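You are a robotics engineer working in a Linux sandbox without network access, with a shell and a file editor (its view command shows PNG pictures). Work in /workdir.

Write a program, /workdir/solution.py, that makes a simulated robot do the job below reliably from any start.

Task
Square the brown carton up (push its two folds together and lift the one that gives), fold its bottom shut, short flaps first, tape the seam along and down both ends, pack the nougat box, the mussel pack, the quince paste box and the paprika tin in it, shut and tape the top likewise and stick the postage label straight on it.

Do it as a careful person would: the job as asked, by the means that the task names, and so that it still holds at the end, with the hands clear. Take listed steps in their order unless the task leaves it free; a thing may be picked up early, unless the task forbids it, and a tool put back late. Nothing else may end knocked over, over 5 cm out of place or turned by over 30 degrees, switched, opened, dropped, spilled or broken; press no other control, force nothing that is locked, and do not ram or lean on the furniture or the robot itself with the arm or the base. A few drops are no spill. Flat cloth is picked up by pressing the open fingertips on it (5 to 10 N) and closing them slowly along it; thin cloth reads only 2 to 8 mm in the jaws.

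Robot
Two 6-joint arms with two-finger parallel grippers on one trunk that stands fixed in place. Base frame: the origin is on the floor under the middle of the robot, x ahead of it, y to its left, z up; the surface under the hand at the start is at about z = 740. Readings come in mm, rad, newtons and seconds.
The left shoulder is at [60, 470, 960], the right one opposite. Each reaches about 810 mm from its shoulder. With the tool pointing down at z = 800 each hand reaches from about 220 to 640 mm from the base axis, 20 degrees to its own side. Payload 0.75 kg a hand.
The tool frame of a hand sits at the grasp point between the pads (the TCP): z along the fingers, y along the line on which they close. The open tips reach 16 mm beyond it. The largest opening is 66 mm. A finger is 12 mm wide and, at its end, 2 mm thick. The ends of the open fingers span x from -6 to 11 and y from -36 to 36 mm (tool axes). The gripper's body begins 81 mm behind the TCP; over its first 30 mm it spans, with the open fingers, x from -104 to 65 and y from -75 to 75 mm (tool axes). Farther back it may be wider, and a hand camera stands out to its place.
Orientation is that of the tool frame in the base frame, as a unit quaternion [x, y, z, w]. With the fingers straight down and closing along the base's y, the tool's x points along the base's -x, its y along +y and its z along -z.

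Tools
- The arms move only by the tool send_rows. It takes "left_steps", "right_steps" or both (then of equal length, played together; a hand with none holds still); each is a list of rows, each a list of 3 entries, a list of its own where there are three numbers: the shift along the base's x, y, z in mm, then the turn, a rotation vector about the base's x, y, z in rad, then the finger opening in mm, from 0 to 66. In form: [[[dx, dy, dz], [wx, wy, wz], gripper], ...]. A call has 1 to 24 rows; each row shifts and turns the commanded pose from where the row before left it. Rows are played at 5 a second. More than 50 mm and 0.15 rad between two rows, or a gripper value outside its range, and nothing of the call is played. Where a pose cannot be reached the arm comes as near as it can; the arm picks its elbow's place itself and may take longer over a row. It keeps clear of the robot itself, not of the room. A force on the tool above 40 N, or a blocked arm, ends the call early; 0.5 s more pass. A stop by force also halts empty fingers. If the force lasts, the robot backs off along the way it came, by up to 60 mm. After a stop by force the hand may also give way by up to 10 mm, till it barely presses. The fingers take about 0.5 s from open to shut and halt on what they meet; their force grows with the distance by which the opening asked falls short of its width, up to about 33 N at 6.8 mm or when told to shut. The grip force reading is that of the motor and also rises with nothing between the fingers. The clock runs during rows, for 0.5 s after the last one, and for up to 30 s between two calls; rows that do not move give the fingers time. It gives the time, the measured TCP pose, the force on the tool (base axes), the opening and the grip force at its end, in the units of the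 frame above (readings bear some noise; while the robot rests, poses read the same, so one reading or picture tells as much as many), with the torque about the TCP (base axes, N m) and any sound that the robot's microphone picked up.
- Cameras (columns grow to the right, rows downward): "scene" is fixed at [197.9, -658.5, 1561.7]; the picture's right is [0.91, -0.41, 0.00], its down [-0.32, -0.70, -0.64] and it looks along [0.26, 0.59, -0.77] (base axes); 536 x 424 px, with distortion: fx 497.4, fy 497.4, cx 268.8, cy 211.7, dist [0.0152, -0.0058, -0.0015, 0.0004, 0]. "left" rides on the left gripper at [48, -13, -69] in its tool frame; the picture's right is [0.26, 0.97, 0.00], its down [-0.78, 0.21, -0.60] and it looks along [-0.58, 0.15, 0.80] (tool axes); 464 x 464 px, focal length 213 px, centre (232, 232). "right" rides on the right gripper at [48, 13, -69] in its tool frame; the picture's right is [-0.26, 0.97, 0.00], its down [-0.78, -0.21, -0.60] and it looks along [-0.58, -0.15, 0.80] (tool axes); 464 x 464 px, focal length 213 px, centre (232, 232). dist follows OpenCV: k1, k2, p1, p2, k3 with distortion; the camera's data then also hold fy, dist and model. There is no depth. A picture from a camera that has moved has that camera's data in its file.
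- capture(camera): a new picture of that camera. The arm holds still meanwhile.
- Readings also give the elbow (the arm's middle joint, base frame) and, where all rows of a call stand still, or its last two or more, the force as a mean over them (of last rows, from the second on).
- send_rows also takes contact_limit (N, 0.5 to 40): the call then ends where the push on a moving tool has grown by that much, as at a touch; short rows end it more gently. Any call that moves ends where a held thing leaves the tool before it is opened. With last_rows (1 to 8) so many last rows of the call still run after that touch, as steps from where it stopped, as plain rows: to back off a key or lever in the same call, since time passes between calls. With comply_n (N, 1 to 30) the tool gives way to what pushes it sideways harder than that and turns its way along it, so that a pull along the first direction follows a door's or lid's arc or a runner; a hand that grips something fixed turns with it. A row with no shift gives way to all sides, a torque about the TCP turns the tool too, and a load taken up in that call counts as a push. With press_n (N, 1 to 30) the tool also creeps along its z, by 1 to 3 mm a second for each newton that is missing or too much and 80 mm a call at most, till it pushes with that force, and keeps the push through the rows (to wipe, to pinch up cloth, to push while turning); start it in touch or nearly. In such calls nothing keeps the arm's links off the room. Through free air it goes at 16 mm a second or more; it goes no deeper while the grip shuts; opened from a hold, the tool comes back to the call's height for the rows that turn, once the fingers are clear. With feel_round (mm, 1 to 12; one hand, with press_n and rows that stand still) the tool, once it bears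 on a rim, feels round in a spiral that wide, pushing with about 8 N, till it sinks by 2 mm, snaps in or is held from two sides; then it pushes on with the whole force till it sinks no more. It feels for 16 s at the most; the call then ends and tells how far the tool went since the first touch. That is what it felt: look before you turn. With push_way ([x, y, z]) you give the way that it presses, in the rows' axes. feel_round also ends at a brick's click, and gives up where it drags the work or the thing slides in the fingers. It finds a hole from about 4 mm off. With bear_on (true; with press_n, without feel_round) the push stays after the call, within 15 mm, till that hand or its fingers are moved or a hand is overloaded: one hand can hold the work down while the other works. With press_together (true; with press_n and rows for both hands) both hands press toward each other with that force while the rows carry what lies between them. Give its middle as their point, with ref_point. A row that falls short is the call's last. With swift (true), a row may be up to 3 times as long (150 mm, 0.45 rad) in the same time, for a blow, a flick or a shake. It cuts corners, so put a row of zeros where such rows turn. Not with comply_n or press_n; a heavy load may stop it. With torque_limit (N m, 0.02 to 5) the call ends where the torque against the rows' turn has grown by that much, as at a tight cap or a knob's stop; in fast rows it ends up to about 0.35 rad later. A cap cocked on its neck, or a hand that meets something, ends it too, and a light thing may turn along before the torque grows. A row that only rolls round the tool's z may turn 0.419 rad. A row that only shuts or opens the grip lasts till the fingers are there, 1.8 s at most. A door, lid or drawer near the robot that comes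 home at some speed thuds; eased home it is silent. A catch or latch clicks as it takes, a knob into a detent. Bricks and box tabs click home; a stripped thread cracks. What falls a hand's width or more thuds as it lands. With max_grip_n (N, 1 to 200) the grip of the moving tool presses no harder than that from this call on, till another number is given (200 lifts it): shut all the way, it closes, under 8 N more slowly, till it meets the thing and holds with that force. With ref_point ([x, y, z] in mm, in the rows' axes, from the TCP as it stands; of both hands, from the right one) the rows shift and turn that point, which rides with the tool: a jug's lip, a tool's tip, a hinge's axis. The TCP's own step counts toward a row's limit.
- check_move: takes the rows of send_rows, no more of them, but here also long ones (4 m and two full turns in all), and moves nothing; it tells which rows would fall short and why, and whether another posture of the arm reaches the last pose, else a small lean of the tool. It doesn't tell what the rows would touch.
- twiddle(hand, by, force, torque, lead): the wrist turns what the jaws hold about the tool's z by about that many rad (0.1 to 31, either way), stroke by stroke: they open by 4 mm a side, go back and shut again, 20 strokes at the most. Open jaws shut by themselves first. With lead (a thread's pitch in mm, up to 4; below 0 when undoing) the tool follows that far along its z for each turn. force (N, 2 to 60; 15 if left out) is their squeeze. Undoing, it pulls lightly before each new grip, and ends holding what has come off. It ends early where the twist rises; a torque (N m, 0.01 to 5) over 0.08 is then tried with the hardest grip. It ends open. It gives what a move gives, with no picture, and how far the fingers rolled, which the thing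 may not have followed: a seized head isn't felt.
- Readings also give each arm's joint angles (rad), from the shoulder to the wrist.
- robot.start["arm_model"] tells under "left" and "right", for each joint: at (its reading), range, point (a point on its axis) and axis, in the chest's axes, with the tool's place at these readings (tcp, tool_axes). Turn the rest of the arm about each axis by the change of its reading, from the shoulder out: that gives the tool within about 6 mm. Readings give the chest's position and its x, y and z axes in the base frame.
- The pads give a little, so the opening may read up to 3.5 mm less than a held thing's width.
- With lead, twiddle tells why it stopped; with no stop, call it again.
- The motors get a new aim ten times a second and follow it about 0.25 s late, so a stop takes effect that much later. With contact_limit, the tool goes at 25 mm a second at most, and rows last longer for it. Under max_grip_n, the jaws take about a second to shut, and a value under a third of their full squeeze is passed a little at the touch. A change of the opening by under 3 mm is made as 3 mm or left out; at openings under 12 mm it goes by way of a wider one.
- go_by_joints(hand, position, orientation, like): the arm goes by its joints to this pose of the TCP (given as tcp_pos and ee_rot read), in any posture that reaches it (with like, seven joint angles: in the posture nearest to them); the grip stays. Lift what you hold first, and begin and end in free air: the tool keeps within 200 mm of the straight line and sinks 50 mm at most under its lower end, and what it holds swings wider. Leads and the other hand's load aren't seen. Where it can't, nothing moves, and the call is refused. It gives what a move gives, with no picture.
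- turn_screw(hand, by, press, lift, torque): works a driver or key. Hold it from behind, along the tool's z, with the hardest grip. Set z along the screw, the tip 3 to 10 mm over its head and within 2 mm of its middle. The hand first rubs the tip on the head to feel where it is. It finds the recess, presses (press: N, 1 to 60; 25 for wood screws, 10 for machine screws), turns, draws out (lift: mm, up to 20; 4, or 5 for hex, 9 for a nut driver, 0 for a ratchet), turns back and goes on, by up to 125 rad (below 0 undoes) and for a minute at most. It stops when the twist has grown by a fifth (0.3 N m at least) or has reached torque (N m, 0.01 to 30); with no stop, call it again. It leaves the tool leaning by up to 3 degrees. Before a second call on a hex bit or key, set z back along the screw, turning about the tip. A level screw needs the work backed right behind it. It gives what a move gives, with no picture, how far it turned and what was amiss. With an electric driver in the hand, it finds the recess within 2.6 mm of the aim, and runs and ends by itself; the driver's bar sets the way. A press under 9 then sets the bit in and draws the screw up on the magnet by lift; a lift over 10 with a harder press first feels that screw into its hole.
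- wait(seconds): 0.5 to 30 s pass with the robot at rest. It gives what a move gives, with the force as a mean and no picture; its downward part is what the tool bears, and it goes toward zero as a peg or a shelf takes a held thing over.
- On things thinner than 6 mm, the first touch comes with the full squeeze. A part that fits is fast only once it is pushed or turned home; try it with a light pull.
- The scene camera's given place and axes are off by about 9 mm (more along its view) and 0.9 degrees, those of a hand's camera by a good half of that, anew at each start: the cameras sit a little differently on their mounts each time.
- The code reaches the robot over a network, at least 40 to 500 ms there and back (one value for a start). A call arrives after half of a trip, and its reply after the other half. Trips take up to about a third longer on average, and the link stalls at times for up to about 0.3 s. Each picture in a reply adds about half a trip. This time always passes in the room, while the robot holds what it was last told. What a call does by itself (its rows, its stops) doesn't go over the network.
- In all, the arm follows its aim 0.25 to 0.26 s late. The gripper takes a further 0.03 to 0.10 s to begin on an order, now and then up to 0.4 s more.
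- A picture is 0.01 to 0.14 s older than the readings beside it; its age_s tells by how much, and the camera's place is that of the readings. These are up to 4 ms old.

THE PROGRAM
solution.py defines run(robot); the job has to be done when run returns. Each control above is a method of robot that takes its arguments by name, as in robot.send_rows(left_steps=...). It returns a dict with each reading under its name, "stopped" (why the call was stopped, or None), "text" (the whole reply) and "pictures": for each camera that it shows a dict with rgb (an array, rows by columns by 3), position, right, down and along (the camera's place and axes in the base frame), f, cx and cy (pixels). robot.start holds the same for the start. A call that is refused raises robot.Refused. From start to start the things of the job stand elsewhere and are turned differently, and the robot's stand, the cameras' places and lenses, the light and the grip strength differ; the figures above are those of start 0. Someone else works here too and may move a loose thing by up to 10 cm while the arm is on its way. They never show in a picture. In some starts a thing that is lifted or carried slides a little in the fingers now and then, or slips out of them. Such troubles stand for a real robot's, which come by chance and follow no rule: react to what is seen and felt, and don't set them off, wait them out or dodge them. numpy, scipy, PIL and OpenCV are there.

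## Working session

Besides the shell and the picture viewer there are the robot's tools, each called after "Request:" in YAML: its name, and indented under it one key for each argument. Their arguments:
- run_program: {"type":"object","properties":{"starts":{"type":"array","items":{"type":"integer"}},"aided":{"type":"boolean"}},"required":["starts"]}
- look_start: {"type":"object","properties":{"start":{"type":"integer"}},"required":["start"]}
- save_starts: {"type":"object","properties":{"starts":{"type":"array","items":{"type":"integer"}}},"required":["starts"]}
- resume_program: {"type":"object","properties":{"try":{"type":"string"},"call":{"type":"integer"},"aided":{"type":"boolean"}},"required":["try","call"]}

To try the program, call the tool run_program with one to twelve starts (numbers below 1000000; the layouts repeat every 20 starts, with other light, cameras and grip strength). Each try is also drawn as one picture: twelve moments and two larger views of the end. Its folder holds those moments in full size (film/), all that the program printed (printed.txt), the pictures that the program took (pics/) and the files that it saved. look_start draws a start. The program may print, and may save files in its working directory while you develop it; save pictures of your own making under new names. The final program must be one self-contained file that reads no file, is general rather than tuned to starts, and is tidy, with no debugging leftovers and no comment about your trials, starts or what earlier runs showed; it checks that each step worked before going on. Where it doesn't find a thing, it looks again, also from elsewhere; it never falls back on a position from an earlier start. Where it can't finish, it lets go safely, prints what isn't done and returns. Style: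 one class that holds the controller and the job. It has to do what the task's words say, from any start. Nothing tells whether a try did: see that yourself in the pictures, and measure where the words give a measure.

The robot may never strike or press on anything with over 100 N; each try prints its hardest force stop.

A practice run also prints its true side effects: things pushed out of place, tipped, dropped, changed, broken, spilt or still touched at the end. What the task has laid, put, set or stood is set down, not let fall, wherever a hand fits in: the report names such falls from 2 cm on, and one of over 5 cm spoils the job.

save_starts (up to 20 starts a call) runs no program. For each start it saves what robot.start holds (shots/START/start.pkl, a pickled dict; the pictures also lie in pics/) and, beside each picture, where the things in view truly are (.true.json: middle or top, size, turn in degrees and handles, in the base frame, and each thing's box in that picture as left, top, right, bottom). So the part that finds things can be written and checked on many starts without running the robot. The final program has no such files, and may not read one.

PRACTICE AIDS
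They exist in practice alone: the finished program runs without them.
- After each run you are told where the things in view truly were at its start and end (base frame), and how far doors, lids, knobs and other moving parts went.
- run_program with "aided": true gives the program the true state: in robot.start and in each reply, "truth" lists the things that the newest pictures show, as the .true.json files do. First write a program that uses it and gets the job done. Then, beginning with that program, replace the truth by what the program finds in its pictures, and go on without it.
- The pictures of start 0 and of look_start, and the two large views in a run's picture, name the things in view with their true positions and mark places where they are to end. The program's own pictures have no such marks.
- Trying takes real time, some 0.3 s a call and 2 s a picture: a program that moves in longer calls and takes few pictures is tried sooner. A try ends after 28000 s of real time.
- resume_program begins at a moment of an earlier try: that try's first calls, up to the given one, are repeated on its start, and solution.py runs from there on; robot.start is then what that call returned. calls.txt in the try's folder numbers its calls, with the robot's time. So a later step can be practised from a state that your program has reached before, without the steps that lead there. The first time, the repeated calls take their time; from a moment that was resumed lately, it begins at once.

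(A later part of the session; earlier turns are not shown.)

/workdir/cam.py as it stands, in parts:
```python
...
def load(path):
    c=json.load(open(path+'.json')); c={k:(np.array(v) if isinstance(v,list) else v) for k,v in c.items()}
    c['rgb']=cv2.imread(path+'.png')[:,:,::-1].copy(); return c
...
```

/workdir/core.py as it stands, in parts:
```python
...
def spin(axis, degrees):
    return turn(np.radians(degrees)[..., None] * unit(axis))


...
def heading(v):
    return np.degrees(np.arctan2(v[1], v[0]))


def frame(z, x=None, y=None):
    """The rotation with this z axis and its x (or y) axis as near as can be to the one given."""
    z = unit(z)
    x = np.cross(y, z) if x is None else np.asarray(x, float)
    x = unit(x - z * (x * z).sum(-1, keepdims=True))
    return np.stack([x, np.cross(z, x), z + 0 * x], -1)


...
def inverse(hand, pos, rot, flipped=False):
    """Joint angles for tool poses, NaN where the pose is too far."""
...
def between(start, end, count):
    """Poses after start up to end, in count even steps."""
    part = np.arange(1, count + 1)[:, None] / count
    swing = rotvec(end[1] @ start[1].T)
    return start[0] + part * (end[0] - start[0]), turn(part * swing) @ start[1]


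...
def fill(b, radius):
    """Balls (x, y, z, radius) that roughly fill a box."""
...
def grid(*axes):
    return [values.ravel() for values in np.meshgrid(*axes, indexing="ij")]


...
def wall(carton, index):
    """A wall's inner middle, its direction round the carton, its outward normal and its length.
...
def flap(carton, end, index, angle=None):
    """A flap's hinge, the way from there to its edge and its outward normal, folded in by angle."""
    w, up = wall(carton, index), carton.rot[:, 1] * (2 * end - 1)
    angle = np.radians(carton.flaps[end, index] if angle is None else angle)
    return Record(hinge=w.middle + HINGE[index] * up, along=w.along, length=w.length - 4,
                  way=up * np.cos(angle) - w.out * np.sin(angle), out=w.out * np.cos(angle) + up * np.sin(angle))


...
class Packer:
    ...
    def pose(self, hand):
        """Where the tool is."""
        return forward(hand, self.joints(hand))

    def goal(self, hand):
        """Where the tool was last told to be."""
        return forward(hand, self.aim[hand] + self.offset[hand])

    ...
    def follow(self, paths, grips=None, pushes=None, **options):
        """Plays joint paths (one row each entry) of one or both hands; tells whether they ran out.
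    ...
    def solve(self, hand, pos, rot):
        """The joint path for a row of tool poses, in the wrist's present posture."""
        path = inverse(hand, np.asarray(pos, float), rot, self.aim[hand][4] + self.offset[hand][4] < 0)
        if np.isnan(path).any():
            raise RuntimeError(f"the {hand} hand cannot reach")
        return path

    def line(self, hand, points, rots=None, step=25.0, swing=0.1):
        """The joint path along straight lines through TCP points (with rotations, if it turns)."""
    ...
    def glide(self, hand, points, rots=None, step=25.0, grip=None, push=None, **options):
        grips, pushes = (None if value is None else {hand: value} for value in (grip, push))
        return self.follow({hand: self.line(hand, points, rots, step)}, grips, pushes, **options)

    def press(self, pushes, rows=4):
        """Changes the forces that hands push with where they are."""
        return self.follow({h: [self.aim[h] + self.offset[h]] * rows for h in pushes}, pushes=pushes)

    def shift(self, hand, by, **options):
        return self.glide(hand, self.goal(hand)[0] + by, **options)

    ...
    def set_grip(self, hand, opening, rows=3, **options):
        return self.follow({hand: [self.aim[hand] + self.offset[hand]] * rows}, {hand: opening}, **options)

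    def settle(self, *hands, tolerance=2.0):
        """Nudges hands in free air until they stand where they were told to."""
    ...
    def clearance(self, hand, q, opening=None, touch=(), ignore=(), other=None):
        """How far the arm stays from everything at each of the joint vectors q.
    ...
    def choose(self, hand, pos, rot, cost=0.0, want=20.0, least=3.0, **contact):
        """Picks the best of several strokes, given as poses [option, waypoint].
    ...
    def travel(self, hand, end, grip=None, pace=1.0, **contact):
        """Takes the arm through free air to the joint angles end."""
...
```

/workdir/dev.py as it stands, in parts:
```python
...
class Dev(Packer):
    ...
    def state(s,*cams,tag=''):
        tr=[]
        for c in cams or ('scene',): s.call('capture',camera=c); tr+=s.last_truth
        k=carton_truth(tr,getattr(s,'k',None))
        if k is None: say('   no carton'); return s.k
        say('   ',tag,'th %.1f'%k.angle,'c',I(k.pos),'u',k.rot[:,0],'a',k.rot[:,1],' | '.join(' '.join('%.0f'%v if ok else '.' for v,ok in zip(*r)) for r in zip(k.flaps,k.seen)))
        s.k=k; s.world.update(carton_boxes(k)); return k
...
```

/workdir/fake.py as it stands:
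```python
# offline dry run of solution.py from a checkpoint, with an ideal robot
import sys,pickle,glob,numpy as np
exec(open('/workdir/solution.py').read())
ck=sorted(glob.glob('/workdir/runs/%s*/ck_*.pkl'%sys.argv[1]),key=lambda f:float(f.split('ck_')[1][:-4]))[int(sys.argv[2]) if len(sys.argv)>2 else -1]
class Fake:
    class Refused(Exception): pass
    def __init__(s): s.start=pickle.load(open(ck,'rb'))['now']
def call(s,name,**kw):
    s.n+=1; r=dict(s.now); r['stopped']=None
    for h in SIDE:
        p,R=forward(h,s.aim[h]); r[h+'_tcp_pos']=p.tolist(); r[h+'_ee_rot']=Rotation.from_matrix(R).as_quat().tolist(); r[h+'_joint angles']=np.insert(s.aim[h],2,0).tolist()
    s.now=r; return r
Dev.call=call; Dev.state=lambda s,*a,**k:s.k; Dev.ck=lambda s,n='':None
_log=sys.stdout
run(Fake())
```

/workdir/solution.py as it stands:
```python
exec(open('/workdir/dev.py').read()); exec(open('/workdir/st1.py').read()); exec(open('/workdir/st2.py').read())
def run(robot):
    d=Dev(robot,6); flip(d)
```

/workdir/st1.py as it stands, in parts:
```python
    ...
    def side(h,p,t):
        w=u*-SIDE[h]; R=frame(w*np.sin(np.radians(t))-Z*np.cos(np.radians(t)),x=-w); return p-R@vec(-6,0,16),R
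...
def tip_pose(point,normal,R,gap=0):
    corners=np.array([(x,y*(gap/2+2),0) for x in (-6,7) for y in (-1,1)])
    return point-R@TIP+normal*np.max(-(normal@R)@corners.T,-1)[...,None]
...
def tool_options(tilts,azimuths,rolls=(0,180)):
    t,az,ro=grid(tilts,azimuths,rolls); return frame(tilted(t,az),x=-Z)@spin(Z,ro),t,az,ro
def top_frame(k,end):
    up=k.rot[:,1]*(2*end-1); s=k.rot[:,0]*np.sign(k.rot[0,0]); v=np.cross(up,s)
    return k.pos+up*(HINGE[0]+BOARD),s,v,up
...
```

```bash
cd /workdir && ls runs | tail -4; R=$(ls -d runs/070*/); cut -c1-200 $R/log.txt; ls $R/pics; cat crop.py
```

```text
067_start6
068_start6
069_start6
070_start6
loaded /workdir/runs/066_start6/ck_341.70.pkl
     th 92.4 c 374 -156 861 u [-1.    0.07  0.  ] a [ 0. -0. -1.] 90 90 90 90 | . . . .
left 55 -94.1327313815166 0
right 15 35 0 -1 0 [[-0.    0.28  2.34  1.5   1.31  0.54]
 [ 0.08  0.32  2.33  1.37  0.97 -2.54]]
[268]  l 380 -62 864 e -0 1 -0 F -8 10 4 gap 0.0 | r 367 -249 858 e -0 0 -1 F -7 -2 4
[269]  l 378 -66 864 e -2 -3 -0 F -10 22 4 gap 0.0 | r 367 -246 858 e 1 2 -1 F -7 -11 6
     th 92.4 c 374 -154 861 u [-1.    0.07  0.  ] a [-0.  0. -1.] 90 90 90 90 | . -1 . .
     th 92.4 c 374 -154 861 u [-1.    0.07  0.  ] a [-0.  0. -1.] 90 90 90 90 | . -1 . .
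      tips 2 6 -76 | 0 7 77 | [-0.26, 0.01, -0.11]
[272]  l 376 -66 921 e -4 -3 -1 F 2 6 -7 gap 0.0 | r 364 -246 914 e -1 3 -1 F -7 -8 4
     th 92.4 c 371 -155 914 u [-0.7   0.06 -0.71] a [ 0.7  -0.12 -0.7 ] 90 90 90 90 | 1 . 1 .
      tips 4 -5 -76 | 0 7 75 | [-0.41, 0.09, 0.04]
[274]  l 375 -67 893 e -5 -4 2 F 3 5 4 gap 0.0 | r 366 -246 881 e -1 2 -1 F -4 -6 4
     th 92.4 c 366 -156 880 u [ 0.    0.01 -1.  ] a [ 1.   -0.07  0.  ] 90 90 90 90 | 1 . 1 .
      tips -4 3 -76 | -1 6 74 | [-0.13, 0.07, 0.11]
[276]  l 373 -67 883 e -7 -4 1 F 2 6 4 gap 0.0 | r 371 -247 876 e 1 2 0 F -1 -7 -7
     th 92.4 c 365 -157 862 u [ 0.71 -0.04 -0.71] a [0.71 0.03 0.71] 90 90 90 . | 1 -1 1 -1
      tips -7 15 -76 | -2 7 75 | [0.27, 0.11, 0.03]
  ! heard thud
[278]  l 372 -69 872 e -8 -6 3 F 2 6 4 gap 0.0 | r 370 -245 867 e -0 4 2 F 4 -5 -6
     th 92.4 c 324 -156 790 u [ 1.   -0.01  0.  ] a [-0. -0.  1.] 90 90 90 . | 4 -1 5 -1
      tips 46 72 -74 | 44 71 74 | [0.25, 0.11, 0.03]
[280]  l 373 -68 851 e -7 -5 3 F 3 7 5 gap 0.0 | r 369 -246 852 e -0 2 5 F 6 -10 -3
     th 92.4 c 324 -155 790 u [ 1.   -0.03  0.  ] a [-0.  0.  1.] 90 90 90 . | 4 -1 6 -1
      tips 45 52 -76 | 45 54 76 | [0.17, 0.04, 0.34]
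[282]  l 381 -70 844 e 1 -7 23 F -9 25 15 gap 0.0 | r 368 -249 822 e 1 -1 1 F 2 -14 4
     th 92.3 c 329 -156 790 u [ 1.   -0.07 -0.  ] a [ 0. -0.  1.] 90 90 90 90 | 2 -1 1 .
      tips 46 45 -76 | 45 23 77 | [0.12, 0.05, 0.2]
  STOPPED stopped in row 3 (left hand): the force on the tool passed its limit at 40 N (the readings are from after the 
[284]  l 384 -72 844 e 0 0 0 F -2 3 1 gap 0.0 | r 368 -251 807 e 0 0 0 F 1 -1 -3
     th 92.4 c 331 -157 790 u [ 1.   -0.08 -0.  ] a [0. 0. 1.] 90 90 90 90 | 2 -1 1 .
      tips 47 45 -75 | 44 8 78 | [-0.04, -0.03, -0.14]
[286]  l 384 -72 844 e -0 0 0 F 1 0 -0 gap 0.0 | r 368 -251 807 e 0 -0 0 F 1 0 -3
[287]  l 381 -27 842 e -2 1 -6 F 8 -10 -8 gap 0.0 | r 364 -282 849 e -0 1 1 F 7 1 -7
     th 92.4 c 332 -157 790 u [ 1.   -0.08 -0.  ] a [ 0. -0.  1.] 90 90 90 90 | 2 -1 1 .
CK flipped call 289 t 372.1
321_scene.json
321_scene.png
327_scene.json
327_scene.png
328_scene.json
328_scene.png
330_scene.json
330_scene.png
332_scene.json
332_scene.png
334_scene.json
334_scene.png
336_scene.json
336_scene.png
338_scene.json
338_scene.png
340_scene.json
340_scene.png
342_scene.json
342_scene.png
345_scene.json
345_scene.png
import sys,glob,cv2,numpy as np
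# crop.py out cols scale x0 y0 x1 y1 files...
out,cols,sc=sys.argv[1],int(sys.argv[2]),float(sys.argv[3]); x0,y0,x1,y1=map(int,sys.argv[4:8]); ims=[]
for f in sys.argv[8:]:
    im=cv2.resize(cv2.imread(f)[y0:y1,x0:x1],None,fx=sc,fy=sc,interpolation=cv2.INTER_CUBIC); cv2.putText(im,f.split('/')[-1][:5],(2,12),0,.45,(0,255,255)); ims.append(im)
while len(ims)%cols: ims.append(ims[0]*0)
cv2.imwrite(out,np.vstack([np.hstack(ims[i:i+cols]) for i in range(0,len(ims),cols)]))
```

View /workdir/start0/pics/000_scene.png

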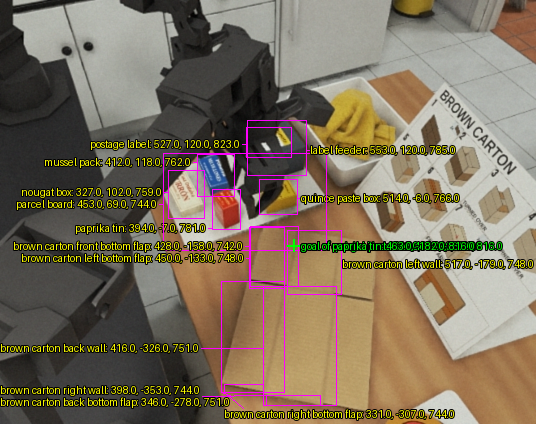

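```bash
cd /workdir && cat >> st2.py <<'EOF'
def flip(d,F=18):
    k=d.state(); top,s,v,up=top_frame(k,BOTTOM); c0=k.pos-8*up; W=WIDTH/2+BOARD; d.verbose=False
    corners=np.array([(a*109,b) for a in(-1,1) for b in (60.2,-113.5)])
    def centre(phi): f=np.radians(phi); return c0*[1,1,0]+(TABLE+16-(corners@[np.sin(f),np.cos(f)]).min())*Z
    low=c0*[1,1,0]+(TABLE+60)*Z; PH=[0,15,30,45,60,75,90,105,120,135,150,165,180]; C=[centre(p) for p in PH]; C[6]=(C[5]+C[7])/2
    R,t,a,ro=tool_options([35,45,55,65],heading(-v)+np.array([-15,0,15,30]))
    W0=[(c0+60*Z,30,0),(c0,12,0),(c0,0,0)]+[(c,0,p) for c,p in zip(C,PH)]+[(low,0,180),(low,25,180),(low+40*Z,40,180)]
    P=np.stack([tip_pose(c+(W+g)*v,v,R) for c,g,_ in W0],1)
    L=d.choose('left',P,R[:,None],cost=np.abs(t-55)/10+np.abs(a-heading(-v))/30,opening=0,touch=('carton',)); say('left',t[L.index],a[L.index],ro[L.index])
    t0,t1,ym,sg,ro=grid([15,25,35],[25,35,45],[-20,0,20],[-1,1],[0,180]); P,R=[],[]
    for c,g,phi in W0:
        y=(spin(v,sg*phi)@s); cs=np.cos(np.radians(phi)); t=(t0 if phi<90 else t1)*abs(cs); yaw=ym*np.sin(np.radians(phi))
        z=v-Z*np.tan(np.radians(t))[:,None]+s*np.tan(np.radians(yaw))[:,None]; z=z-y*(z*y).sum(-1,keepdims=True)
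        Rr=frame(z,y=y)@spin(Z,ro); R.append(Rr); P.append(tip_pose(c-(W+g)*v,-v,Rr,66))
    B=d.choose('right',np.stack(P,1),np.stack(R,1),cost=t0/20+t1/20+np.abs(ym)/20,opening=66,ignore=('carton',)); i=B.index; say('right',t0[i],t1[i],ym[i],sg[i],ro[i],B.q[[0,-1]])
    d.travel('left',L.q[0],grip=0); d.travel('right',B.q[0],grip=66); S={'left':L,'right':B}
    def both(js,n,**kw): d.follow({h:np.concatenate([d.solve(h,*between((b.pos[j-1],b.rot[j-1]),(b.pos[j],b.rot[j]),n)) for j in js]) for h,b in S.items()},**kw)
    both([1],4); d.settle(*SIDE); d.verbose=True; both([2],3); d.press({'left':-F*v,'right':F*v})
    def fix():
        for h,b in S.items(): b.pos=b.pos+v*((d.pose(h)[0]-d.goal(h)[0])@v)
    def rel(): k=d.state(); say('      tips',*[I((d.pose(h)[0]+d.pose(h)[1]@TIP-k.pos)@k.rot)+' |' for h in SIDE],d.now['right_moment'])
    fix(); both([2],2); rel()
    for js in ([3,4,5,6],[7,8,9],[10,11,12],[13,14,15],[16]): both(js,3); rel()
    d.press({'left':0*v,'right':0*v}); both([17,18],3); d.state(); d.ck('flipped')
EOF
python3 fake.py 066 -2 2>&1 | tail -5; ls runs/066*/ck*
```

```text
      tips 0 45 -80 | 0 45 80 | [0.07, -0.19, -0.28]
[274]  l 380 -63 809 e 0 0 0 F 3 -2 -1 gap 0.0 | r 367 -248 809 e 0 0 -0 F -16 -3 1
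      tips -0 61 -80 | 0 61 80 | [0.07, -0.19, -0.28]
[275]  l 380 -63 809 e 0 0 0 F 3 -2 -1 gap 0.0 | r 367 -248 809 e 0 0 -0 F -16 -3 1
[276]  l 383 -23 849 e 0 0 0 F 3 -2 -1 gap 0.0 | r 364 -288 849 e 0 -0 0 F -16 -3 1
runs/066_start6/ck_341.70.pkl
runs/066_start6/ck_369.80.pkl
```

Request:
resume_program:
  try: "066_start6"
  call: 263
  aided: true

```text
start 6: the program ran to its end; ended at 372 s after 22 calls; force stops 1, the hardest at 49 N; side effects: none; picture: runs/071_start6/film.png
truly, at the start (base frame, mm): brown carton middle [431.0, -128.0, 742.0], turned -90.0 degrees; nougat box middle [572.0, 200.0, 759.0], turned 87.0 degrees; brown carton inside top [388.0, -128.0, 816.0], turned -90.0 degrees; mussel pack middle [486.0, 193.0, 762.0], turned 82.0 degrees; quince paste box middle [398.0, 326.0, 766.0], turned 81.0 degrees; paprika tin middle [518.0, 315.0, 781.0], turned 91.0 degrees; postage label middle [372.0, 203.0, 823.0], turned 85.0 degrees; label feeder middle [346.0, 206.0, 785.0], turned 85.0 degrees; brown carton left bottom flap middle [349.0, -95.0, 748.0], turned to 0.0 degrees (shut 90.0, open 0.0); brown carton front bottom flap middle [345.0, -128.0, 742.0], turned to 0.0 degrees (shut 90.0, open 0.0); brown carton left wall middle [431.0, -95.0, 748.0], turned to 2.0 degrees (shut 90.0, open 0.0); parcel board middle [451.0, 246.0, 744.0], turned 85.0 degrees; brown carton left top flap middle [512.0, -95.0, 748.0], turned to 0.0 degrees (shut 90.0, open 0.0); brown carton back bottom flap middle [346.0, -273.0, 751.0], turned to 0.0 degrees (shut 90.0, open 0.0); brown carton front top flap middle [516.0, -128.0, 742.0], turned to 0.0 degrees (shut 90.0, open 0.0); brown carton back wall middle [431.0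, -273.0, 751.0], turned to 178.0 degrees (shut 90.0, open 0.0)
truly, at the end (base frame, mm): brown carton middle [378.0, -81.0, 790.0], turned -4.0 degrees; nougat box middle [572.0, 200.0, 759.0], turned 87.0 degrees; brown carton inside top [372.0, -155.0, 748.0], turned -4.0 degrees; mussel pack middle [486.0, 193.0, 762.0], turned 82.0 degrees; quince paste box middle [398.0, 326.0, 766.0], turned 81.0 degrees; paprika tin middle [518.0, 315.0, 781.0], turned 91.0 degrees; postage label middle [372.0, 203.0, 823.0], turned 85.0 degrees; brown carton back top flap middle [361.0, -228.0, 875.0], turned to 1.2 degrees (shut 90.0, open 0.0); brown carton front top flap middle [377.0, -81.0, 875.0], turned to 0.6 degrees (shut 90.0, open 0.0); brown carton back wall middle [361.0, -229.0, 790.0], turned to 87.7 degrees (shut 90.0, open 0.0); brown carton front bottom flap middle [375.0, -118.0, 742.0], turned to 89.9 degrees (shut 90.0, open 0.0); brown carton back bottom flap middle [364.0, -192.0, 742.0], turned to 90.3 degrees (shut 90.0, open 0.0); brown carton right top flap middle [477.0, -162.0, 871.0], turned to -0.9 degrees (shut 90.0, open 0.0); brown carton left top flap middle [262.0, -147.0, 871.0], turned to -1.1 degrees (shut 90.0, open 0.0); brown carton right wall middle [476.0, -162.0, 790.0], turned to 92.3 degrees (shut 90.0, open 0.0); brown carton right bottom flap middle [439.0, -158.0, 746.0], turned to 89.9 degrees (shut 90.0, open 0.0)
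truly, parts that move: brown carton left bottom flap turns from 90 (shut) to 0 (open) degrees: 0 at the start, 0 to 90 on the way, 89.9 at the end; brown carton front bottom flap turns from 90 (shut) to 0 (open) degrees: 0 at the start, 0 to 90 on the way, 89.9 at the end; brown carton left wall turns from 90 (shut) to 0 (open) degrees: 2 at the start, 2 to 92.4 on the way, 92.3 at the end; brown carton left top flap turns from 90 (shut) to 0 (open) degrees: 0 at the start, -1.2 to 0 on the way, -1.1 at the end; brown carton back bottom flap turns from 90 (shut) to 0 (open) degrees: 0 at the start, 0 to 90.3 on the way, 90.3 at the end; brown carton front top flap turns from 90 (shut) to 0 (open) degrees: 0 at the start, 0 to 1.4 on the way, 0.6 at the end; brown carton back wall turns from 90 (shut) to 0 (open) degrees: 178 at the start, 87.6 to 178 on the way, 87.7 at the end; brown carton back top flap turns from 90 (shut) to 0 (open) degrees: 0.9 at the start, 0.9 to 1.2 on the way, 1.2 at the end
CK flipped 285
```

```bash
cd /workdir && R=$(ls -d runs/071*/); cut -c1-200 $R/log.txt; python3 crop.py v/a.png 4 0.9 100 100 400 424 $R/pics/3[2-9]*_scene.png
```

```text
loaded /workdir/runs/066_start6/ck_341.70.pkl
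     th 92.4 c 373 -155 861 u [-1.    0.07 -0.  ] a [ 0. -0. -1.] 90 90 90 90 | . . 1 -1
left 55 -94.14106521215405 0
right 15 35 0 -1 0 [[-0.    0.29  2.34  1.5   1.31  0.53]
 [ 0.06  0.31  2.33  1.36  0.98 -2.53]]
[268]  l 379 -63 862 e -1 0 -0 F -8 11 3 gap 0.0 | r 367 -249 856 e 0 -0 -1 F -7 -2 5
[269]  l 378 -66 863 e -2 -3 0 F -7 23 2 gap 0.0 | r 367 -246 856 e 0 2 -1 F -5 -15 3
[270]  l 378 -66 863 e -2 0 1 F -9 26 4 gap 0.0 | r 367 -247 857 e 1 -0 -0 F -8 -18 4
     th 92.4 c 374 -154 862 u [-1.    0.07 -0.  ] a [-0.   -0.01 -1.  ] 90 90 90 90 | 1 . 1 .
      tips 3 7 -76 | 0 9 77 | [0.2, 0.01, 0.23]
[272]  l 379 -66 917 e -1 0 -5 F 2 14 -9 gap 0.0 | r 365 -245 915 e -1 1 -0 F -9 -14 4
     th 92.4 c 372 -154 915 u [-0.7   0.06 -0.71] a [ 0.7  -0.13 -0.7 ] 90 . 90 90 | 1 . 1 -1
      tips 5 -0 -76 | 1 8 75 | [-0.42, 0.02, 0.14]
[274]  l 379 -67 894 e -1 -1 1 F 3 13 5 gap 0.0 | r 368 -245 882 e 1 -0 -1 F -8 -14 5
     th 92.4 c 366 -155 881 u [ 0.  0. -1.] a [ 1.   -0.08  0.  ] 90 . 90 90 | 1 . 1 -1
      tips -3 6 -76 | -1 8 74 | [-0.41, 0.05, -0.17]
[276]  l 378 -67 885 e -2 -2 -0 F 3 12 3 gap 0.0 | r 371 -247 878 e 1 -0 -1 F -3 -14 -7
     th 92.4 c 367 -156 866 u [ 0.71 -0.04 -0.71] a [ 0.71 -0.01  0.71] 90 . 90 90 | 1 -1 1 -1
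      tips -3 13 -76 | -2 9 75 | [0.23, 0.14, 0.01]
  STOPPED stopped in row 9 (right hand): the force on the tool passed its limit at 49 N (the readings are from after the
[278]  l 384 -68 844 e 0 0 0 F 6 -4 0 gap 0.0 | r 370 -247 843 e 0 0 0 F -6 0 1
     th 92.3 c 370 -156 790 u [ 1.   -0.06  0.  ] a [-0.  0.  1.] 90 90 90 . | 1 -1 1 -1
      tips 10 46 -75 | 6 44 78 | [-0.14, -0.05, -0.17]
[280]  l 378 -66 807 e -2 0 -2 F -6 10 6 gap 0.0 | r 368 -246 808 e 1 0 -2 F -7 -4 6
     th 92.3 c 370 -155 790 u [ 1.   -0.07 -0.  ] a [ 0. -0.  1.] 90 90 90 90 | 1 . 1 .
      tips 2 7 -77 | 5 8 77 | [0.24, 0.04, 0.18]
[282]  l 378 -66 806 e -2 0 -3 F -7 10 6 gap 0.0 | r 368 -246 807 e 1 -0 -2 F -7 -4 5
[283]  l 379 -24 844 e -4 2 -5 F 10 -10 -8 gap 0.0 | r 363 -286 847 e -1 -0 -2 F 7 2 -7
     th 92.3 c 369 -155 790 u [ 1.   -0.07  0.  ] a [-0.  0.  1.] 90 90 90 . | 1 -1 1 -1
CK flipped call 285 t 371.7
```

View /workdir/v/a.png

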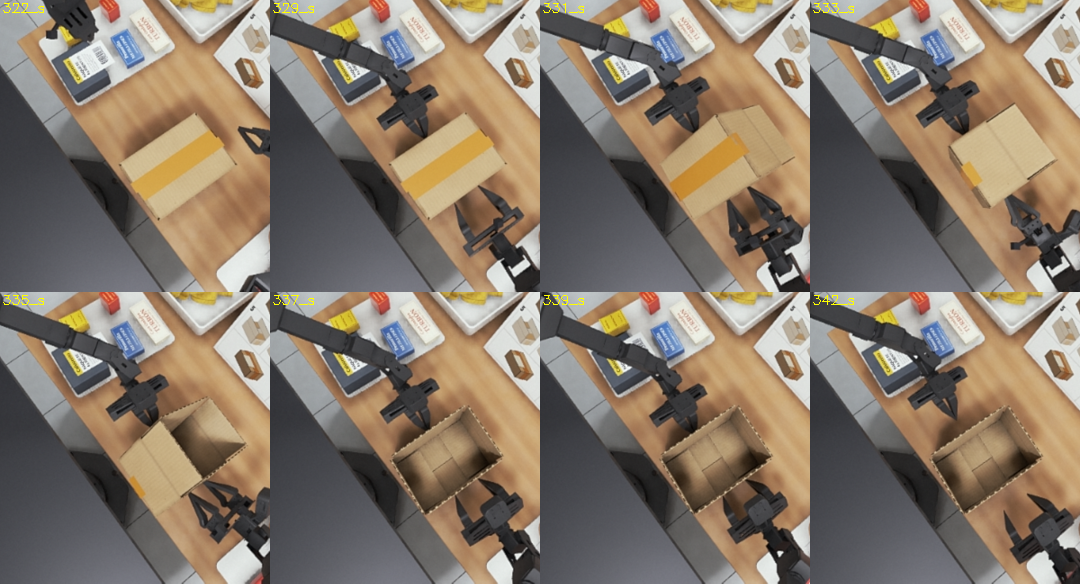

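```bash
cd /workdir && grep -n "278\|277" runs/071*/calls.txt | cut -c1-300; python3 - <<'EOF'
s=open('/workdir/st2.py').read()
s=s.replace("for js in ([3,4,5,6],[7,8,9],[10,11,12],[13,14,15],[16]): both(js,3); rel()\n    d.press({'left':0*v,'right':0*v}); both([17,18],3); d.state(); d.ck('flipped')\n","""both(range(3,13),3); rel()
    for j in (13,14,15,16):
        paths={h:d.solve(h,*between((b.pos[j-1],b.rot[j-1]),(b.pos[j],b.rot[j]),4)) for h,b in S.items()}
        for i in (0,2):
            if not d.follow({h:p[i:i+2] for h,p in paths.items()}): d.state('scene','right','left'); return
            if j>13: rel()
    d.press({'left':0*v,'right':0*v}); both([17,18],3); d.state(); d.ck('flipped')
""")
open('/workdir/st2.py','w').write(s)
EOF
python3 fake.py 066 -2 2>&1 | tail -2
```

```text
220:220 277.3 s send_rows
221:221 277.3 s capture
222:222 278.5 s send_rows
223:223 278.5 s capture
277:277 363.3 s capture
278:278 366.0 s send_rows
[280]  l 380 -63 809 e 0 0 0 F 3 -2 -1 gap 0.0 | r 367 -248 809 e 0 0 -0 F -16 -3 1
[281]  l 383 -23 849 e 0 0 0 F 3 -2 -1 gap 0.0 | r 364 -288 849 e 0 -0 0 F -16 -3 1
```

Request:
resume_program:
  try: "066_start6"
  call: 263
  aided: true

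```text
start 6: the program ran to its end; ended at 370 s after 23 calls; force stops 1, the hardest at 49 N; side effects: carton is still touched; carton back is still touched; picture: runs/072_start6/film.png
truly, at the start (base frame, mm): brown carton middle [431.0, -128.0, 742.0], turned -90.0 degrees; nougat box middle [572.0, 200.0, 759.0], turned 87.0 degrees; brown carton inside top [388.0, -128.0, 816.0], turned -90.0 degrees; mussel pack middle [486.0, 193.0, 762.0], turned 82.0 degrees; quince paste box middle [398.0, 326.0, 766.0], turned 81.0 degrees; paprika tin middle [518.0, 315.0, 781.0], turned 91.0 degrees; postage label middle [372.0, 203.0, 823.0], turned 85.0 degrees; label feeder middle [346.0, 206.0, 785.0], turned 85.0 degrees; brown carton left bottom flap middle [349.0, -95.0, 748.0], turned to 0.0 degrees (shut 90.0, open 0.0); brown carton front bottom flap middle [345.0, -128.0, 742.0], turned to 0.0 degrees (shut 90.0, open 0.0); brown carton left wall middle [431.0, -95.0, 748.0], turned to 2.0 degrees (shut 90.0, open 0.0); parcel board middle [451.0, 246.0, 744.0], turned 85.0 degrees; brown carton left top flap middle [512.0, -95.0, 748.0], turned to 0.0 degrees (shut 90.0, open 0.0); brown carton back bottom flap middle [346.0, -273.0, 751.0], turned to 0.0 degrees (shut 90.0, open 0.0); brown carton front top flap middle [516.0, -128.0, 742.0], turned to 0.0 degrees (shut 90.0, open 0.0); brown carton back wall middle [431.0, -273.0, 751.0], turned to 178.0 degrees (shut 90.0, open 0.0)
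truly, at the end (base frame, mm): brown carton middle [385.0, -83.0, 790.0], turned -4.0 degrees; nougat box middle [572.0, 200.0, 759.0], turned 87.0 degrees; brown carton inside top [381.0, -157.0, 748.0], turned -4.0 degrees; mussel pack middle [486.0, 193.0, 762.0], turned 82.0 degrees; quince paste box middle [398.0, 326.0, 766.0], turned 81.0 degrees; paprika tin middle [518.0, 315.0, 781.0], turned 91.0 degrees; postage label middle [372.0, 203.0, 823.0], turned 85.0 degrees; brown carton front top flap middle [385.0, -83.0, 875.0], turned to 0.4 degrees (shut 90.0, open 0.0); brown carton back top flap middle [370.0, -230.0, 875.0], turned to 1.4 degrees (shut 90.0, open 0.0); brown carton back wall middle [370.0, -231.0, 790.0], turned to 87.7 degrees (shut 90.0, open 0.0); brown carton back bottom flap middle [372.0, -194.0, 742.0], turned to 90.3 degrees (shut 90.0, open 0.0); brown carton front bottom flap middle [383.0, -120.0, 742.0], turned to 90.0 degrees (shut 90.0, open 0.0); brown carton right top flap middle [485.0, -164.0, 871.0], turned to -0.9 degrees (shut 90.0, open 0.0); brown carton left top flap middle [270.0, -150.0, 871.0], turned to -1.1 degrees (shut 90.0, open 0.0); brown carton right wall middle [484.0, -164.0, 790.0], turned to 92.3 degrees (shut 90.0, open 0.0); brown carton right bottom flap middle [447.0, -160.0, 746.0], turned to 89.9 degrees (shut 90.0, open 0.0)
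truly, parts that move: brown carton left bottom flap turns from 90 (shut) to 0 (open) degrees: 0 at the start, 0 to 90 on the way, 89.9 at the end; brown carton front bottom flap turns from 90 (shut) to 0 (open) degrees: 0 at the start, 0 to 90 on the way, 90 at the end; brown carton left wall turns from 90 (shut) to 0 (open) degrees: 2 at the start, 2 to 92.4 on the way, 92.3 at the end; brown carton left top flap turns from 90 (shut) to 0 (open) degrees: 0 at the start, -1.2 to 0 on the way, -1.1 at the end; brown carton back bottom flap turns from 90 (shut) to 0 (open) degrees: 0 at the start, 0 to 90.3 on the way, 90.3 at the end; brown carton front top flap turns from 90 (shut) to 0 (open) degrees: 0 at the start, 0 to 1.4 on the way, 0.4 at the end; brown carton back wall turns from 90 (shut) to 0 (open) degrees: 178 at the start, 87.6 to 178 on the way, 87.7 at the end; brown carton back top flap turns from 90 (shut) to 0 (open) degrees: 0.9 at the start, 0.8 to 9.3 on the way, 1.4 at the end
```

```bash
cd /workdir && R=$(ls -d runs/072*/); cut -c1-150 $R/log.txt | tail -n +10
```

```text
      tips 2 7 -76 | -0 9 77 | [0.02, -0.02, 0.2]
[273]  l 377 -68 885 e -3 -2 1 F 2 12 4 gap 0.0 | r 371 -247 879 e 1 -0 -0 F -2 -13 -7
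     th 92.4 c 366 -157 866 u [ 0.71 -0.04 -0.71] a [ 0.71 -0.    0.71] 90 . 90 90 | 0 -1 1 -1
      tips -4 14 -76 | -2 9 75 | [0.22, 0.07, 0.07]
[275]  l 378 -68 879 e -2 -2 1 F 3 12 4 gap 0.0 | r 371 -247 874 e 1 0 0 F -2 -15 -7
[276]  l 376 -68 873 e -4 -2 1 F 2 12 5 gap 0.0 | r 372 -245 870 e 1 2 1 F 7 -11 -7
[277]  l 376 -69 864 e -4 -3 2 F 3 10 4 gap 0.0 | r 369 -246 860 e -1 0 0 F 9 -12 -8
     th 92.3 c 374 -152 801 u [ 1.   -0.04  0.04] a [-0.04 -0.1   0.99] 90 90 90 . | 0 -1 9 -1
      tips -0 46 -75 | -2 60 74 | [0.11, 0.12, 0.24]
[279]  l 376 -69 853 e -4 -3 2 F 3 12 4 gap 0.0 | r 370 -247 852 e 0 -0 2 F 9 -14 -6
     th 92.3 c 377 -155 794 u [ 1.   -0.05 -0.  ] a [-0.   -0.06  1.  ] 90 . 90 90 | 0 -1 7 -1
      tips -6 46 -75 | -5 54 75 | [0.13, 0.14, 0.25]
[281]  l 378 -68 845 e -2 -2 6 F -3 22 10 gap 0.0 | r 371 -246 847 e 3 -0 8 F 4 -19 4
     th 92.3 c 377 -156 790 u [ 1.   -0.04 -0.  ] a [ 0. -0.  1.] 90 . 90 90 | 0 -1 5 -1
      tips -4 46 -75 | -3 48 77 | [0.13, -0.15, 0.53]
  STOPPED stopped in row 2 (right hand): the force on the tool passed its limit at 49 N (the readings are from after the
[283]  l 386 -68 844 e 0 0 0 F 7 -6 -2 gap 0.0 | r 370 -248 842 e 0 0 0 F -4 -1 -0
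     th 92.3 c 377 -157 790 u [ 1.   -0.06  0.  ] a [-0.  0.  1.] 90 90 90 . | 0 -1 1 -1
```

```bash
cd /workdir
cat > st3.py <<'EOF'
def flap_touch(k,end,i,angle,side,R,reach=51,off=0):
    """TCP where closed fingers touch the flap's outer (side 1) or inner (-1) face, with the tip or with a flank on its edge."""
    f=flap(k,end,i,angle); n=side*f.out; face=f.hinge+f.out*BOARD*(side>0)+off*f.along
    z=R[...,2]; slope=np.arctan2(-z@n,-z@f.way)-np.radians(22)
    slope=np.minimum(slope,0)[...,None]
    return tip_pose(face+FLAP*f.way-(FLAP-reach)*(f.way*np.cos(slope)+n*np.sin(slope)),n,R)
def sides_of(k,end):
    top,s,v,up=top_frame(k,end); return {'left':FRONT,'right':BACK} if wall(k,FRONT).out@v>0 else {'left':BACK,'right':FRONT}
def spread(d,k,to=-95):
    top,s,v,up=top_frame(k,TOP); side=sides_of(k,TOP); B={}; A=[15,15,0,-15,-30,-45,-60,-75,to]
    for h in SIDE:
        R,t,a,ro=tool_options([15,22,30,38],heading(v*SIDE[h])+np.array([-30,-15,0,15,30]))
        P=[flap_touch(k,TOP,side[h],b,-1,R) for b in A]; P[0]=P[0]+50*up; P+=[P[-1]+60*up+15*v*-SIDE[h],P[-1]+110*up]
        B[h]=d.choose(h,np.stack(P,1),R[:,None],cost=t/10+np.abs(a-heading(v*SIDE[h]))/40+(ro==0)*2,opening=0,ignore=(f'carton flap 1{side[h]}','arm'),want=12,least=0)
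        say(h,t[B[h].index],a[B[h].index],ro[B[h].index])
    say('apart',d.clearance('left',B['left'].q[:3],0,ignore=('carton',),other=B['right'].q[1]))
    d.verbose=False
    for h in ('right','left'): d.travel(h,B[h].q[0],grip=0)
    go=lambda js,step=10:d.follow({h:d.line(h,B[h].pos[js],step=step) for h in SIDE})
    d.settle(*SIDE); go([1],20); d.verbose=True
    for js in ([2,3,4],[5,6],[7,8]): go(js); d.state()
    d.call('wait',seconds=3); go([9,10],15); return d.state(tag='free')
def p1(d):
    k=d.state(); d.shift('left',120*Z); d.shift('right',120*Z); k=spread(d,k); d.ck('spread')
    say([(n,t) for n,t in d.truth.items() if 'carton' not in n])
EOF
cat > solution.py <<'EOF'
for f in ('dev','st1','st2','st3'): exec(open('/workdir/%s.py'%f).read())
def run(robot):
    d=Dev(robot,6); p1(d)
EOF
python3 fake.py 071 2>&1 | cut -c1-600 | tail -12
```

```text
loaded /workdir/runs/071_start6/ck_371.70.pkl
[286]  l 383 -26 969 e 0 0 -0 F 7 -9 -8 gap 0.0
[287]  r 364 -286 969 e -0 0 0 F 7 1 -8
left 38 -79.08220552631049 180
right 15 85.91779447368951 180
apart [25.15 25.15 43.06]
[293]  l 376 -61 906 e 0 -0 0 F 7 -9 -8 gap 0.0 | r 360 -249 902 e 0 0 0 F 7 1 -8 gap 65.8
[294]  l 378 -32 881 e 0 -0 -0 F 7 -9 -8 gap 0.0 | r 358 -273 883 e -0 0 0 F 7 1 -8 gap 65.8
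[295]  l 379 -22 850 e 0 -0 -0 F 7 -9 -8 gap 0.0 | r 357 -282 850 e 0 0 -0 F 7 1 -8 gap 65.8
[297]  l 379 -22 960 e 0 0 0 F 7 -9 -8 gap 0.0 | r 357 -282 960 e -0 -0 -0 F 7 1 -8 gap 65.8
[('nougat box', {'name': 'nougat box', 'centre': [572.0, 200.0, 759.0], 'size': [135.0, 52.0, 22.0], 'yaw': 87.0, 'tilt': 0, 'foot_top_z': [748.0, 770.0]}), ('mussel pack', {'name': 'mussel pack', 'centre': [486.0, 193.0, 762.0], 'size': [100.0, 56.0, 28.0], 'yaw': 82.0, 'tilt': 0, 'foot_top_z': [748.0, 776.0]}), ('quince paste box', {'name': 'quince paste box', 'centre': [398.0, 326.0, 766.0], 'size': [50.0, 70.0, 36.0], 'yaw': 81.0, 'tilt': 0, 'foot_top_z': [748.0, 784.0]}), ('paprika tin', {'name': 'paprika tin', 'centre': [518.0, 315.0, 781.0], 'size': [48.0, 38.0, 66.0], 'yaw': 91.0, 'til
```

Request:
resume_program:
  try: "071_start6"
  call: 285
  aided: true

```text
start 6: the program ran to its end; ended at 406 s after 21 calls; force stops 1, the hardest at 49 N; side effects: none; picture: runs/073_start6/film.png
truly, at the start (base frame, mm): brown carton middle [431.0, -128.0, 742.0], turned -90.0 degrees; nougat box middle [572.0, 200.0, 759.0], turned 87.0 degrees; brown carton inside top [388.0, -128.0, 816.0], turned -90.0 degrees; mussel pack middle [486.0, 193.0, 762.0], turned 82.0 degrees; quince paste box middle [398.0, 326.0, 766.0], turned 81.0 degrees; paprika tin middle [518.0, 315.0, 781.0], turned 91.0 degrees; postage label middle [372.0, 203.0, 823.0], turned 85.0 degrees; label feeder middle [346.0, 206.0, 785.0], turned 85.0 degrees; brown carton left bottom flap middle [349.0, -95.0, 748.0], turned to 0.0 degrees (shut 90.0, open 0.0); brown carton front bottom flap middle [345.0, -128.0, 742.0], turned to 0.0 degrees (shut 90.0, open 0.0);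 brown carton left wall middle [431.0, -95.0, 748.0], turned to 2.0 degrees (shut 90.0, open 0.0); parcel board middle [451.0, 246.0, 744.0], turned 85.0 degrees; brown carton left top flap middle [512.0, -95.0, 748.0], turned to 0.0 degrees (shut 90.0, open 0.0); brown carton back bottom flap middle [346.0, -273.0, 751.0], turned to 0.0 degrees (shut 90.0, open 0.0); brown carton front top flap middle [516.0, -128.0, 742.0], turned to 0.0 degrees (shut 90.0, open 0.0); brown carton back wall middle [431.0, -273.0, 751.0], turned to 178.0 degrees (shut 90.0, open 0.0)
truly, at the end (base frame, mm): brown carton middle [375.0, -77.0, 790.0], turned -3.0 degrees; nougat box middle [572.0, 200.0, 759.0], turned 87.0 degrees; brown carton inside top [371.0, -151.0, 748.0], turned -3.0 degrees; mussel pack middle [486.0, 193.0, 762.0], turned 82.0 degrees; quince paste box middle [398.0, 326.0, 766.0], turned 81.0 degrees; paprika tin middle [518.0, 315.0, 781.0], turned 91.0 degrees; postage label middle [372.0, 203.0, 823.0], turned 85.0 degrees; brown carton front top flap middle [377.0, -48.0, 861.0], turned to -51.8 degrees (shut 90.0, open 0.0); brown carton back top flap middle [358.0, -254.0, 860.0], turned to -53.3 degrees (shut 90.0, open 0.0); brown carton back wall middle [360.0, -225.0, 790.0], turned to 87.7 degrees (shut 90.0, open 0.0); brown carton right top flap middle [475.0, -157.0, 871.0], turned to -0.9 degrees (shut 90.0, open 0.0); brown carton left top flap middle [260.0, -144.0, 871.0], turned to -1.1 degrees (shut 90.0, open 0.0); brown carton front bottom flap middle [373.0, -114.0, 742.0], turned to 90.0 degrees (shut 90.0, open 0.0); brown carton right wall middle [474.0, -158.0, 790.0], turned to 92.3 degrees (shut 90.0, open 0.0); brown carton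 left wall middle [261.0, -144.0, 790.0], turned to 92.3 degrees (shut 90.0, open 0.0); brown carton back bottom flap middle [362.0, -188.0, 742.0], turned to 90.2 degrees (shut 90.0, open 0.0)
truly, parts that move: brown carton left bottom flap turns from 90 (shut) to 0 (open) degrees: 0 at the start, 0 to 90 on the way, 89.9 at the end; brown carton front bottom flap turns from 90 (shut) to 0 (open) degrees: 0 at the start, 0 to 90 on the way, 90 at the end; brown carton left wall turns from 90 (shut) to 0 (open) degrees: 2 at the start, 2 to 92.4 on the way, 92.3 at the end; brown carton left top flap turns from 90 (shut) to 0 (open) degrees: 0 at the start, -1.2 to 0 on the way, -1.1 at the end; brown carton back bottom flap turns from 90 (shut) to 0 (open) degrees: 0 at the start, 0 to 90.3 on the way, 90.2 at the end; brown carton front top flap turns from 90 (shut) to 0 (open) degrees: 0 at the start, -92.9 to 1.4 on the way, -51.8 at the end; brown carton back wall turns from 90 (shut) to 0 (open) degrees: 178 at the start, 87.6 to 178 on the way, 87.7 at the end; brown carton back top flap turns from 90 (shut) to 0 (open) degrees: 0.9 at the start, -95 to 1.2 on the way, -53.3 at the end
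CK spread 306
```

```bash
cd /workdir && R=$(ls -d runs/073*/); cut -c1-150 $R/log.txt | tail -n 14; python3 crop.py v/a.png 4 0.9 100 100 400 424 $(ls $R/pics/3[2-9]*_scene.png | tail -4)
```

```text
[288]  r 365 -286 967 e 1 -1 -2 F -1 0 -6
left 38 -79.08220552631049 180
right 15 85.91779447368951 180
apart [25.15 25.15 43.06]
[297]  l 372 -65 907 e -4 -4 1 F 9 -17 1 gap 0.0 | r 358 -243 904 e -2 6 1 F 10 12 -1 gap 0.0
     th 92.3 c 368 -150 790 u [ 1.   -0.06  0.  ] a [-0.  0.  1.] 90 . 90 . | -22 -1 -25 -1
[299]  l 374 -35 886 e -4 -4 4 F 6 -11 2 gap 0.0 | r 359 -268 886 e 1 5 3 F 1 4 8 gap 0.0
     th 92.3 c 368 -151 790 u [ 1.   -0.06  0.  ] a [-0.  0.  1.] 90 . 90 . | -52 -1 -54 -1
[301]  l 379 -24 852 e -0 -2 2 F 2 -5 9 gap 0.0 | r 358 -278 852 e 1 4 2 F -0 2 8 gap 0.0
     th 92.3 c 368 -151 790 u [ 1.   -0.06  0.  ] a [-0.  0.  1.] 90 . 90 . | -91 -1 -94 -1
[304]  l 378 -20 952 e -1 2 -8 F 0 -2 -7 gap 0.0 | r 357 -281 958 e -0 1 -2 F 0 -0 -7 gap 0.0
    free th 92.3 c 368 -151 790 u [ 1.   -0.06 -0.  ] a [0. 0. 1.] 90 . 90 . | -52 -1 -53 -1
CK spread call 306 t 405.5
[('nougat box', {'name': 'nougat box', 'centre': [572.0, 200.0, 759.0], 'size': [135.0, 52.0, 22.0], 'yaw': 87.0, 'tilt': 0, 'foot_top_z': [748.0, 770
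```

View /workdir/v/a.png

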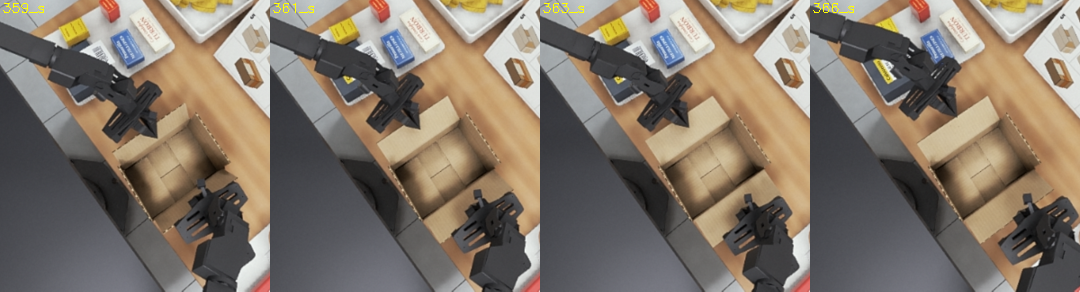

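```bash
cd /workdir && cat >> st3.py <<'EOF'
GOODS={'nougat box':(135,52,22),'mussel pack':(100,56,28),'quince paste box':(70,50,36),'paprika tin':(48,38,66)}
def good(d,n):
    t=d.truth[n]; d.world[n]=box(t['centre'],GOODS[n],spin(Z,t['yaw']+90*(n[0]=='q'))); return d.world[n]
def grasps(size,pitches,offsets):
    p,o,ro=grid(pitches,offsets,[0,180]); R=spin(Z,ro)@spin(Y,p)@frame(-Z,x=-X)
    tip=o[:,None]*X+(max(size[2]/2-22,9-size[2]/2)+6*np.abs(np.sin(np.radians(p))))[:,None]*Z
    return tip-R@TIP,R,np.abs(p)/15+np.abs(o)/12
def held(g,P,R): return g.centre+P@g.rot.T,g.rot@R
def pick(d,h,n,b,P,R,force=15):
    g=d.world[n]; d.verbose=False; d.travel(h,b.q[0],grip=66); d.glide(h,b.pos[1]); d.settle(h); d.verbose=True; d.glide(h,b.pos[2],step=10)
    d.set_grip(h,0,rows=5,max_grip_n=force); say('   grasp force',d.now[h+'_grasp_force']); d.world.pop(n); d.load[h]=fill(box(-P@R,2*g.half,R.T),12); d.glide(h,b.pos[0],step=15); d.verbose=False
def release(d,h,n,g,gap,back):
    d.set_grip(h,gap); d.load[h]=np.zeros((0,4)); d.world[n]=g; d.glide(h,back,step=15)
def relay(d,n,spot):
    g=d.world[n]; P,R,c=grasps(GOODS[n],[-40,-25,-12,0,12,25,40],[0]); p0,R0=held(g,P,R); p1,R1=held(spot,P,R)
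    b=d.choose('left',np.stack([p0+70*Z,p0+25*Z,p0,p1+60*Z,p1+12*Z,p1],1),np.stack([R0]*3+[R1]*3,1),cost=c,opening=66,touch=(n,'parcel board','table'),want=10,least=0); i=b.index
    say(n,'left',I(R[i][:,2]*100),'room %.0f'%b.room); pick(d,'left',n,b,P[i],R[i]); d.travel('left',b.q[3]); d.glide('left',b.pos[4]); d.settle('left'); d.verbose=True
    d.glide('left',b.pos[5]-2*Z,step=5); release(d,'left',n,spot,66,b.pos[3]); d.verbose=False
    d.travel('left',inverse('left',vec(330,250,1000),frame(-Z,x=-X)))
def pack(d,k,n,a,w):
    top,s,v,up=top_frame(k,TOP); size=vec(*GOODS[n]); g=d.world[n]; floor=top*[1,1,0]+(TABLE+2*BOARD)*Z
    P,R,c=grasps(size,[-16,-8,0,8,16],[-16,-8,0,8,16]); i,roll,fl=grid(np.arange(len(P)),[12,16,20,24] if abs(a)>30 else [0],[0,180]); P,R,c=P[i],R[i],c[i]
    sg=np.sign(a); T=spin(v,-sg*roll); edge=floor+(a-sg*size[1]/2)*s+w*v
    Rg=T@np.column_stack([v,-s,up])@spin(Z,fl); cg=edge+T@(sg*size[1]/2*s+size[2]/2*up)
    p1=cg+np.einsum('nij,nj->ni',Rg,P); R1=Rg@R; p0,R0=held(g,P,R); inn=-sg*8*s
    b=d.choose('right',np.stack([p0+70*Z,p0+25*Z,p0,p1+190*Z+inn,p1+110*Z+inn,p1+30*Z+inn/2,p1],1),np.stack([R0]*3+[R1]*4,1),cost=c+roll/8,opening=size[1]+8,touch=(n,'table','parcel','carton flap 0'),want=10,least=-5); i=b.index
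    say(n,'right',I(P[i]),I(R[i][:,2]*100),roll[i],'room %.0f'%b.room,'x',I(R1[i][:,0]*100)); pick(d,'right',n,b,P[i],R[i]); d.travel('right',b.q[3]); d.glide('right',b.pos[4]); d.settle('right'); d.verbose=True
    d.glide('right',b.pos[5],step=12); d.settle('right'); d.glide('right',b.pos[6],step=8); d.state('right'); say('   ',d.truth[n],'want',I(cg[i]))
    release(d,'right',n,box(floor+a*s+w*v+size[2]/2*up,size,np.column_stack([v,-s,up])),min(size[1]+10,66),b.pos[5:2:-1]); k=d.state('right'); t=d.truth[n]; say('   in',I((t['centre']-floor)@np.column_stack([s,v,up])),t['yaw'],t['tilt']); return k
def p2(d):
    k=d.state(); d.verbose=False
    for n in GOODS: good(d,n)
    d.world.pop('postage label',0)
    for n,a,w in (('nougat box',-63,0),('mussel pack',63,0),('quince paste box',0,28),('paprika tin',0,-40)):
        d.travel('right',inverse('right',vec(330,-300,1020),frame(-Z,x=-X)))
        relay(d,n,box((400,52,TABLE+GOODS[n][2]/2),GOODS[n],spin(Z,10))); sp=d.world[n]; d.state()
        if d.now['t']!=d.robot.start['t']: say('   staged',d.truth[n]); good(d,n)
        k=pack(d,k,n,a,w)
    d.ck('packed')
EOF
sed -i 's/p1(d)/p2(d)/' solution.py; python3 fake.py 073 2>&1 | cut -c1-200 | grep -v '^\[' | tail -32
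```

```text
loaded /workdir/runs/073_start6/ck_405.50.pkl
   tight: carton flap 10 4 @4 (14 -64 -91); basin 10 @2 (-24 -64 -91)
nougat box left -21 0 -98 room 4
   grasp force 25.6
   no option
Traceback (most recent call last):
  File "/workdir/fake.py", line 15, in <module>
    run(Fake())
    ~~~^^^^^^^^
  File "<string>", line 3, in run
  File "<string>", line 63, in p2
  File "<string>", line 51, in pack
AttributeError: 'NoneType' object has no attribute 'index'
```

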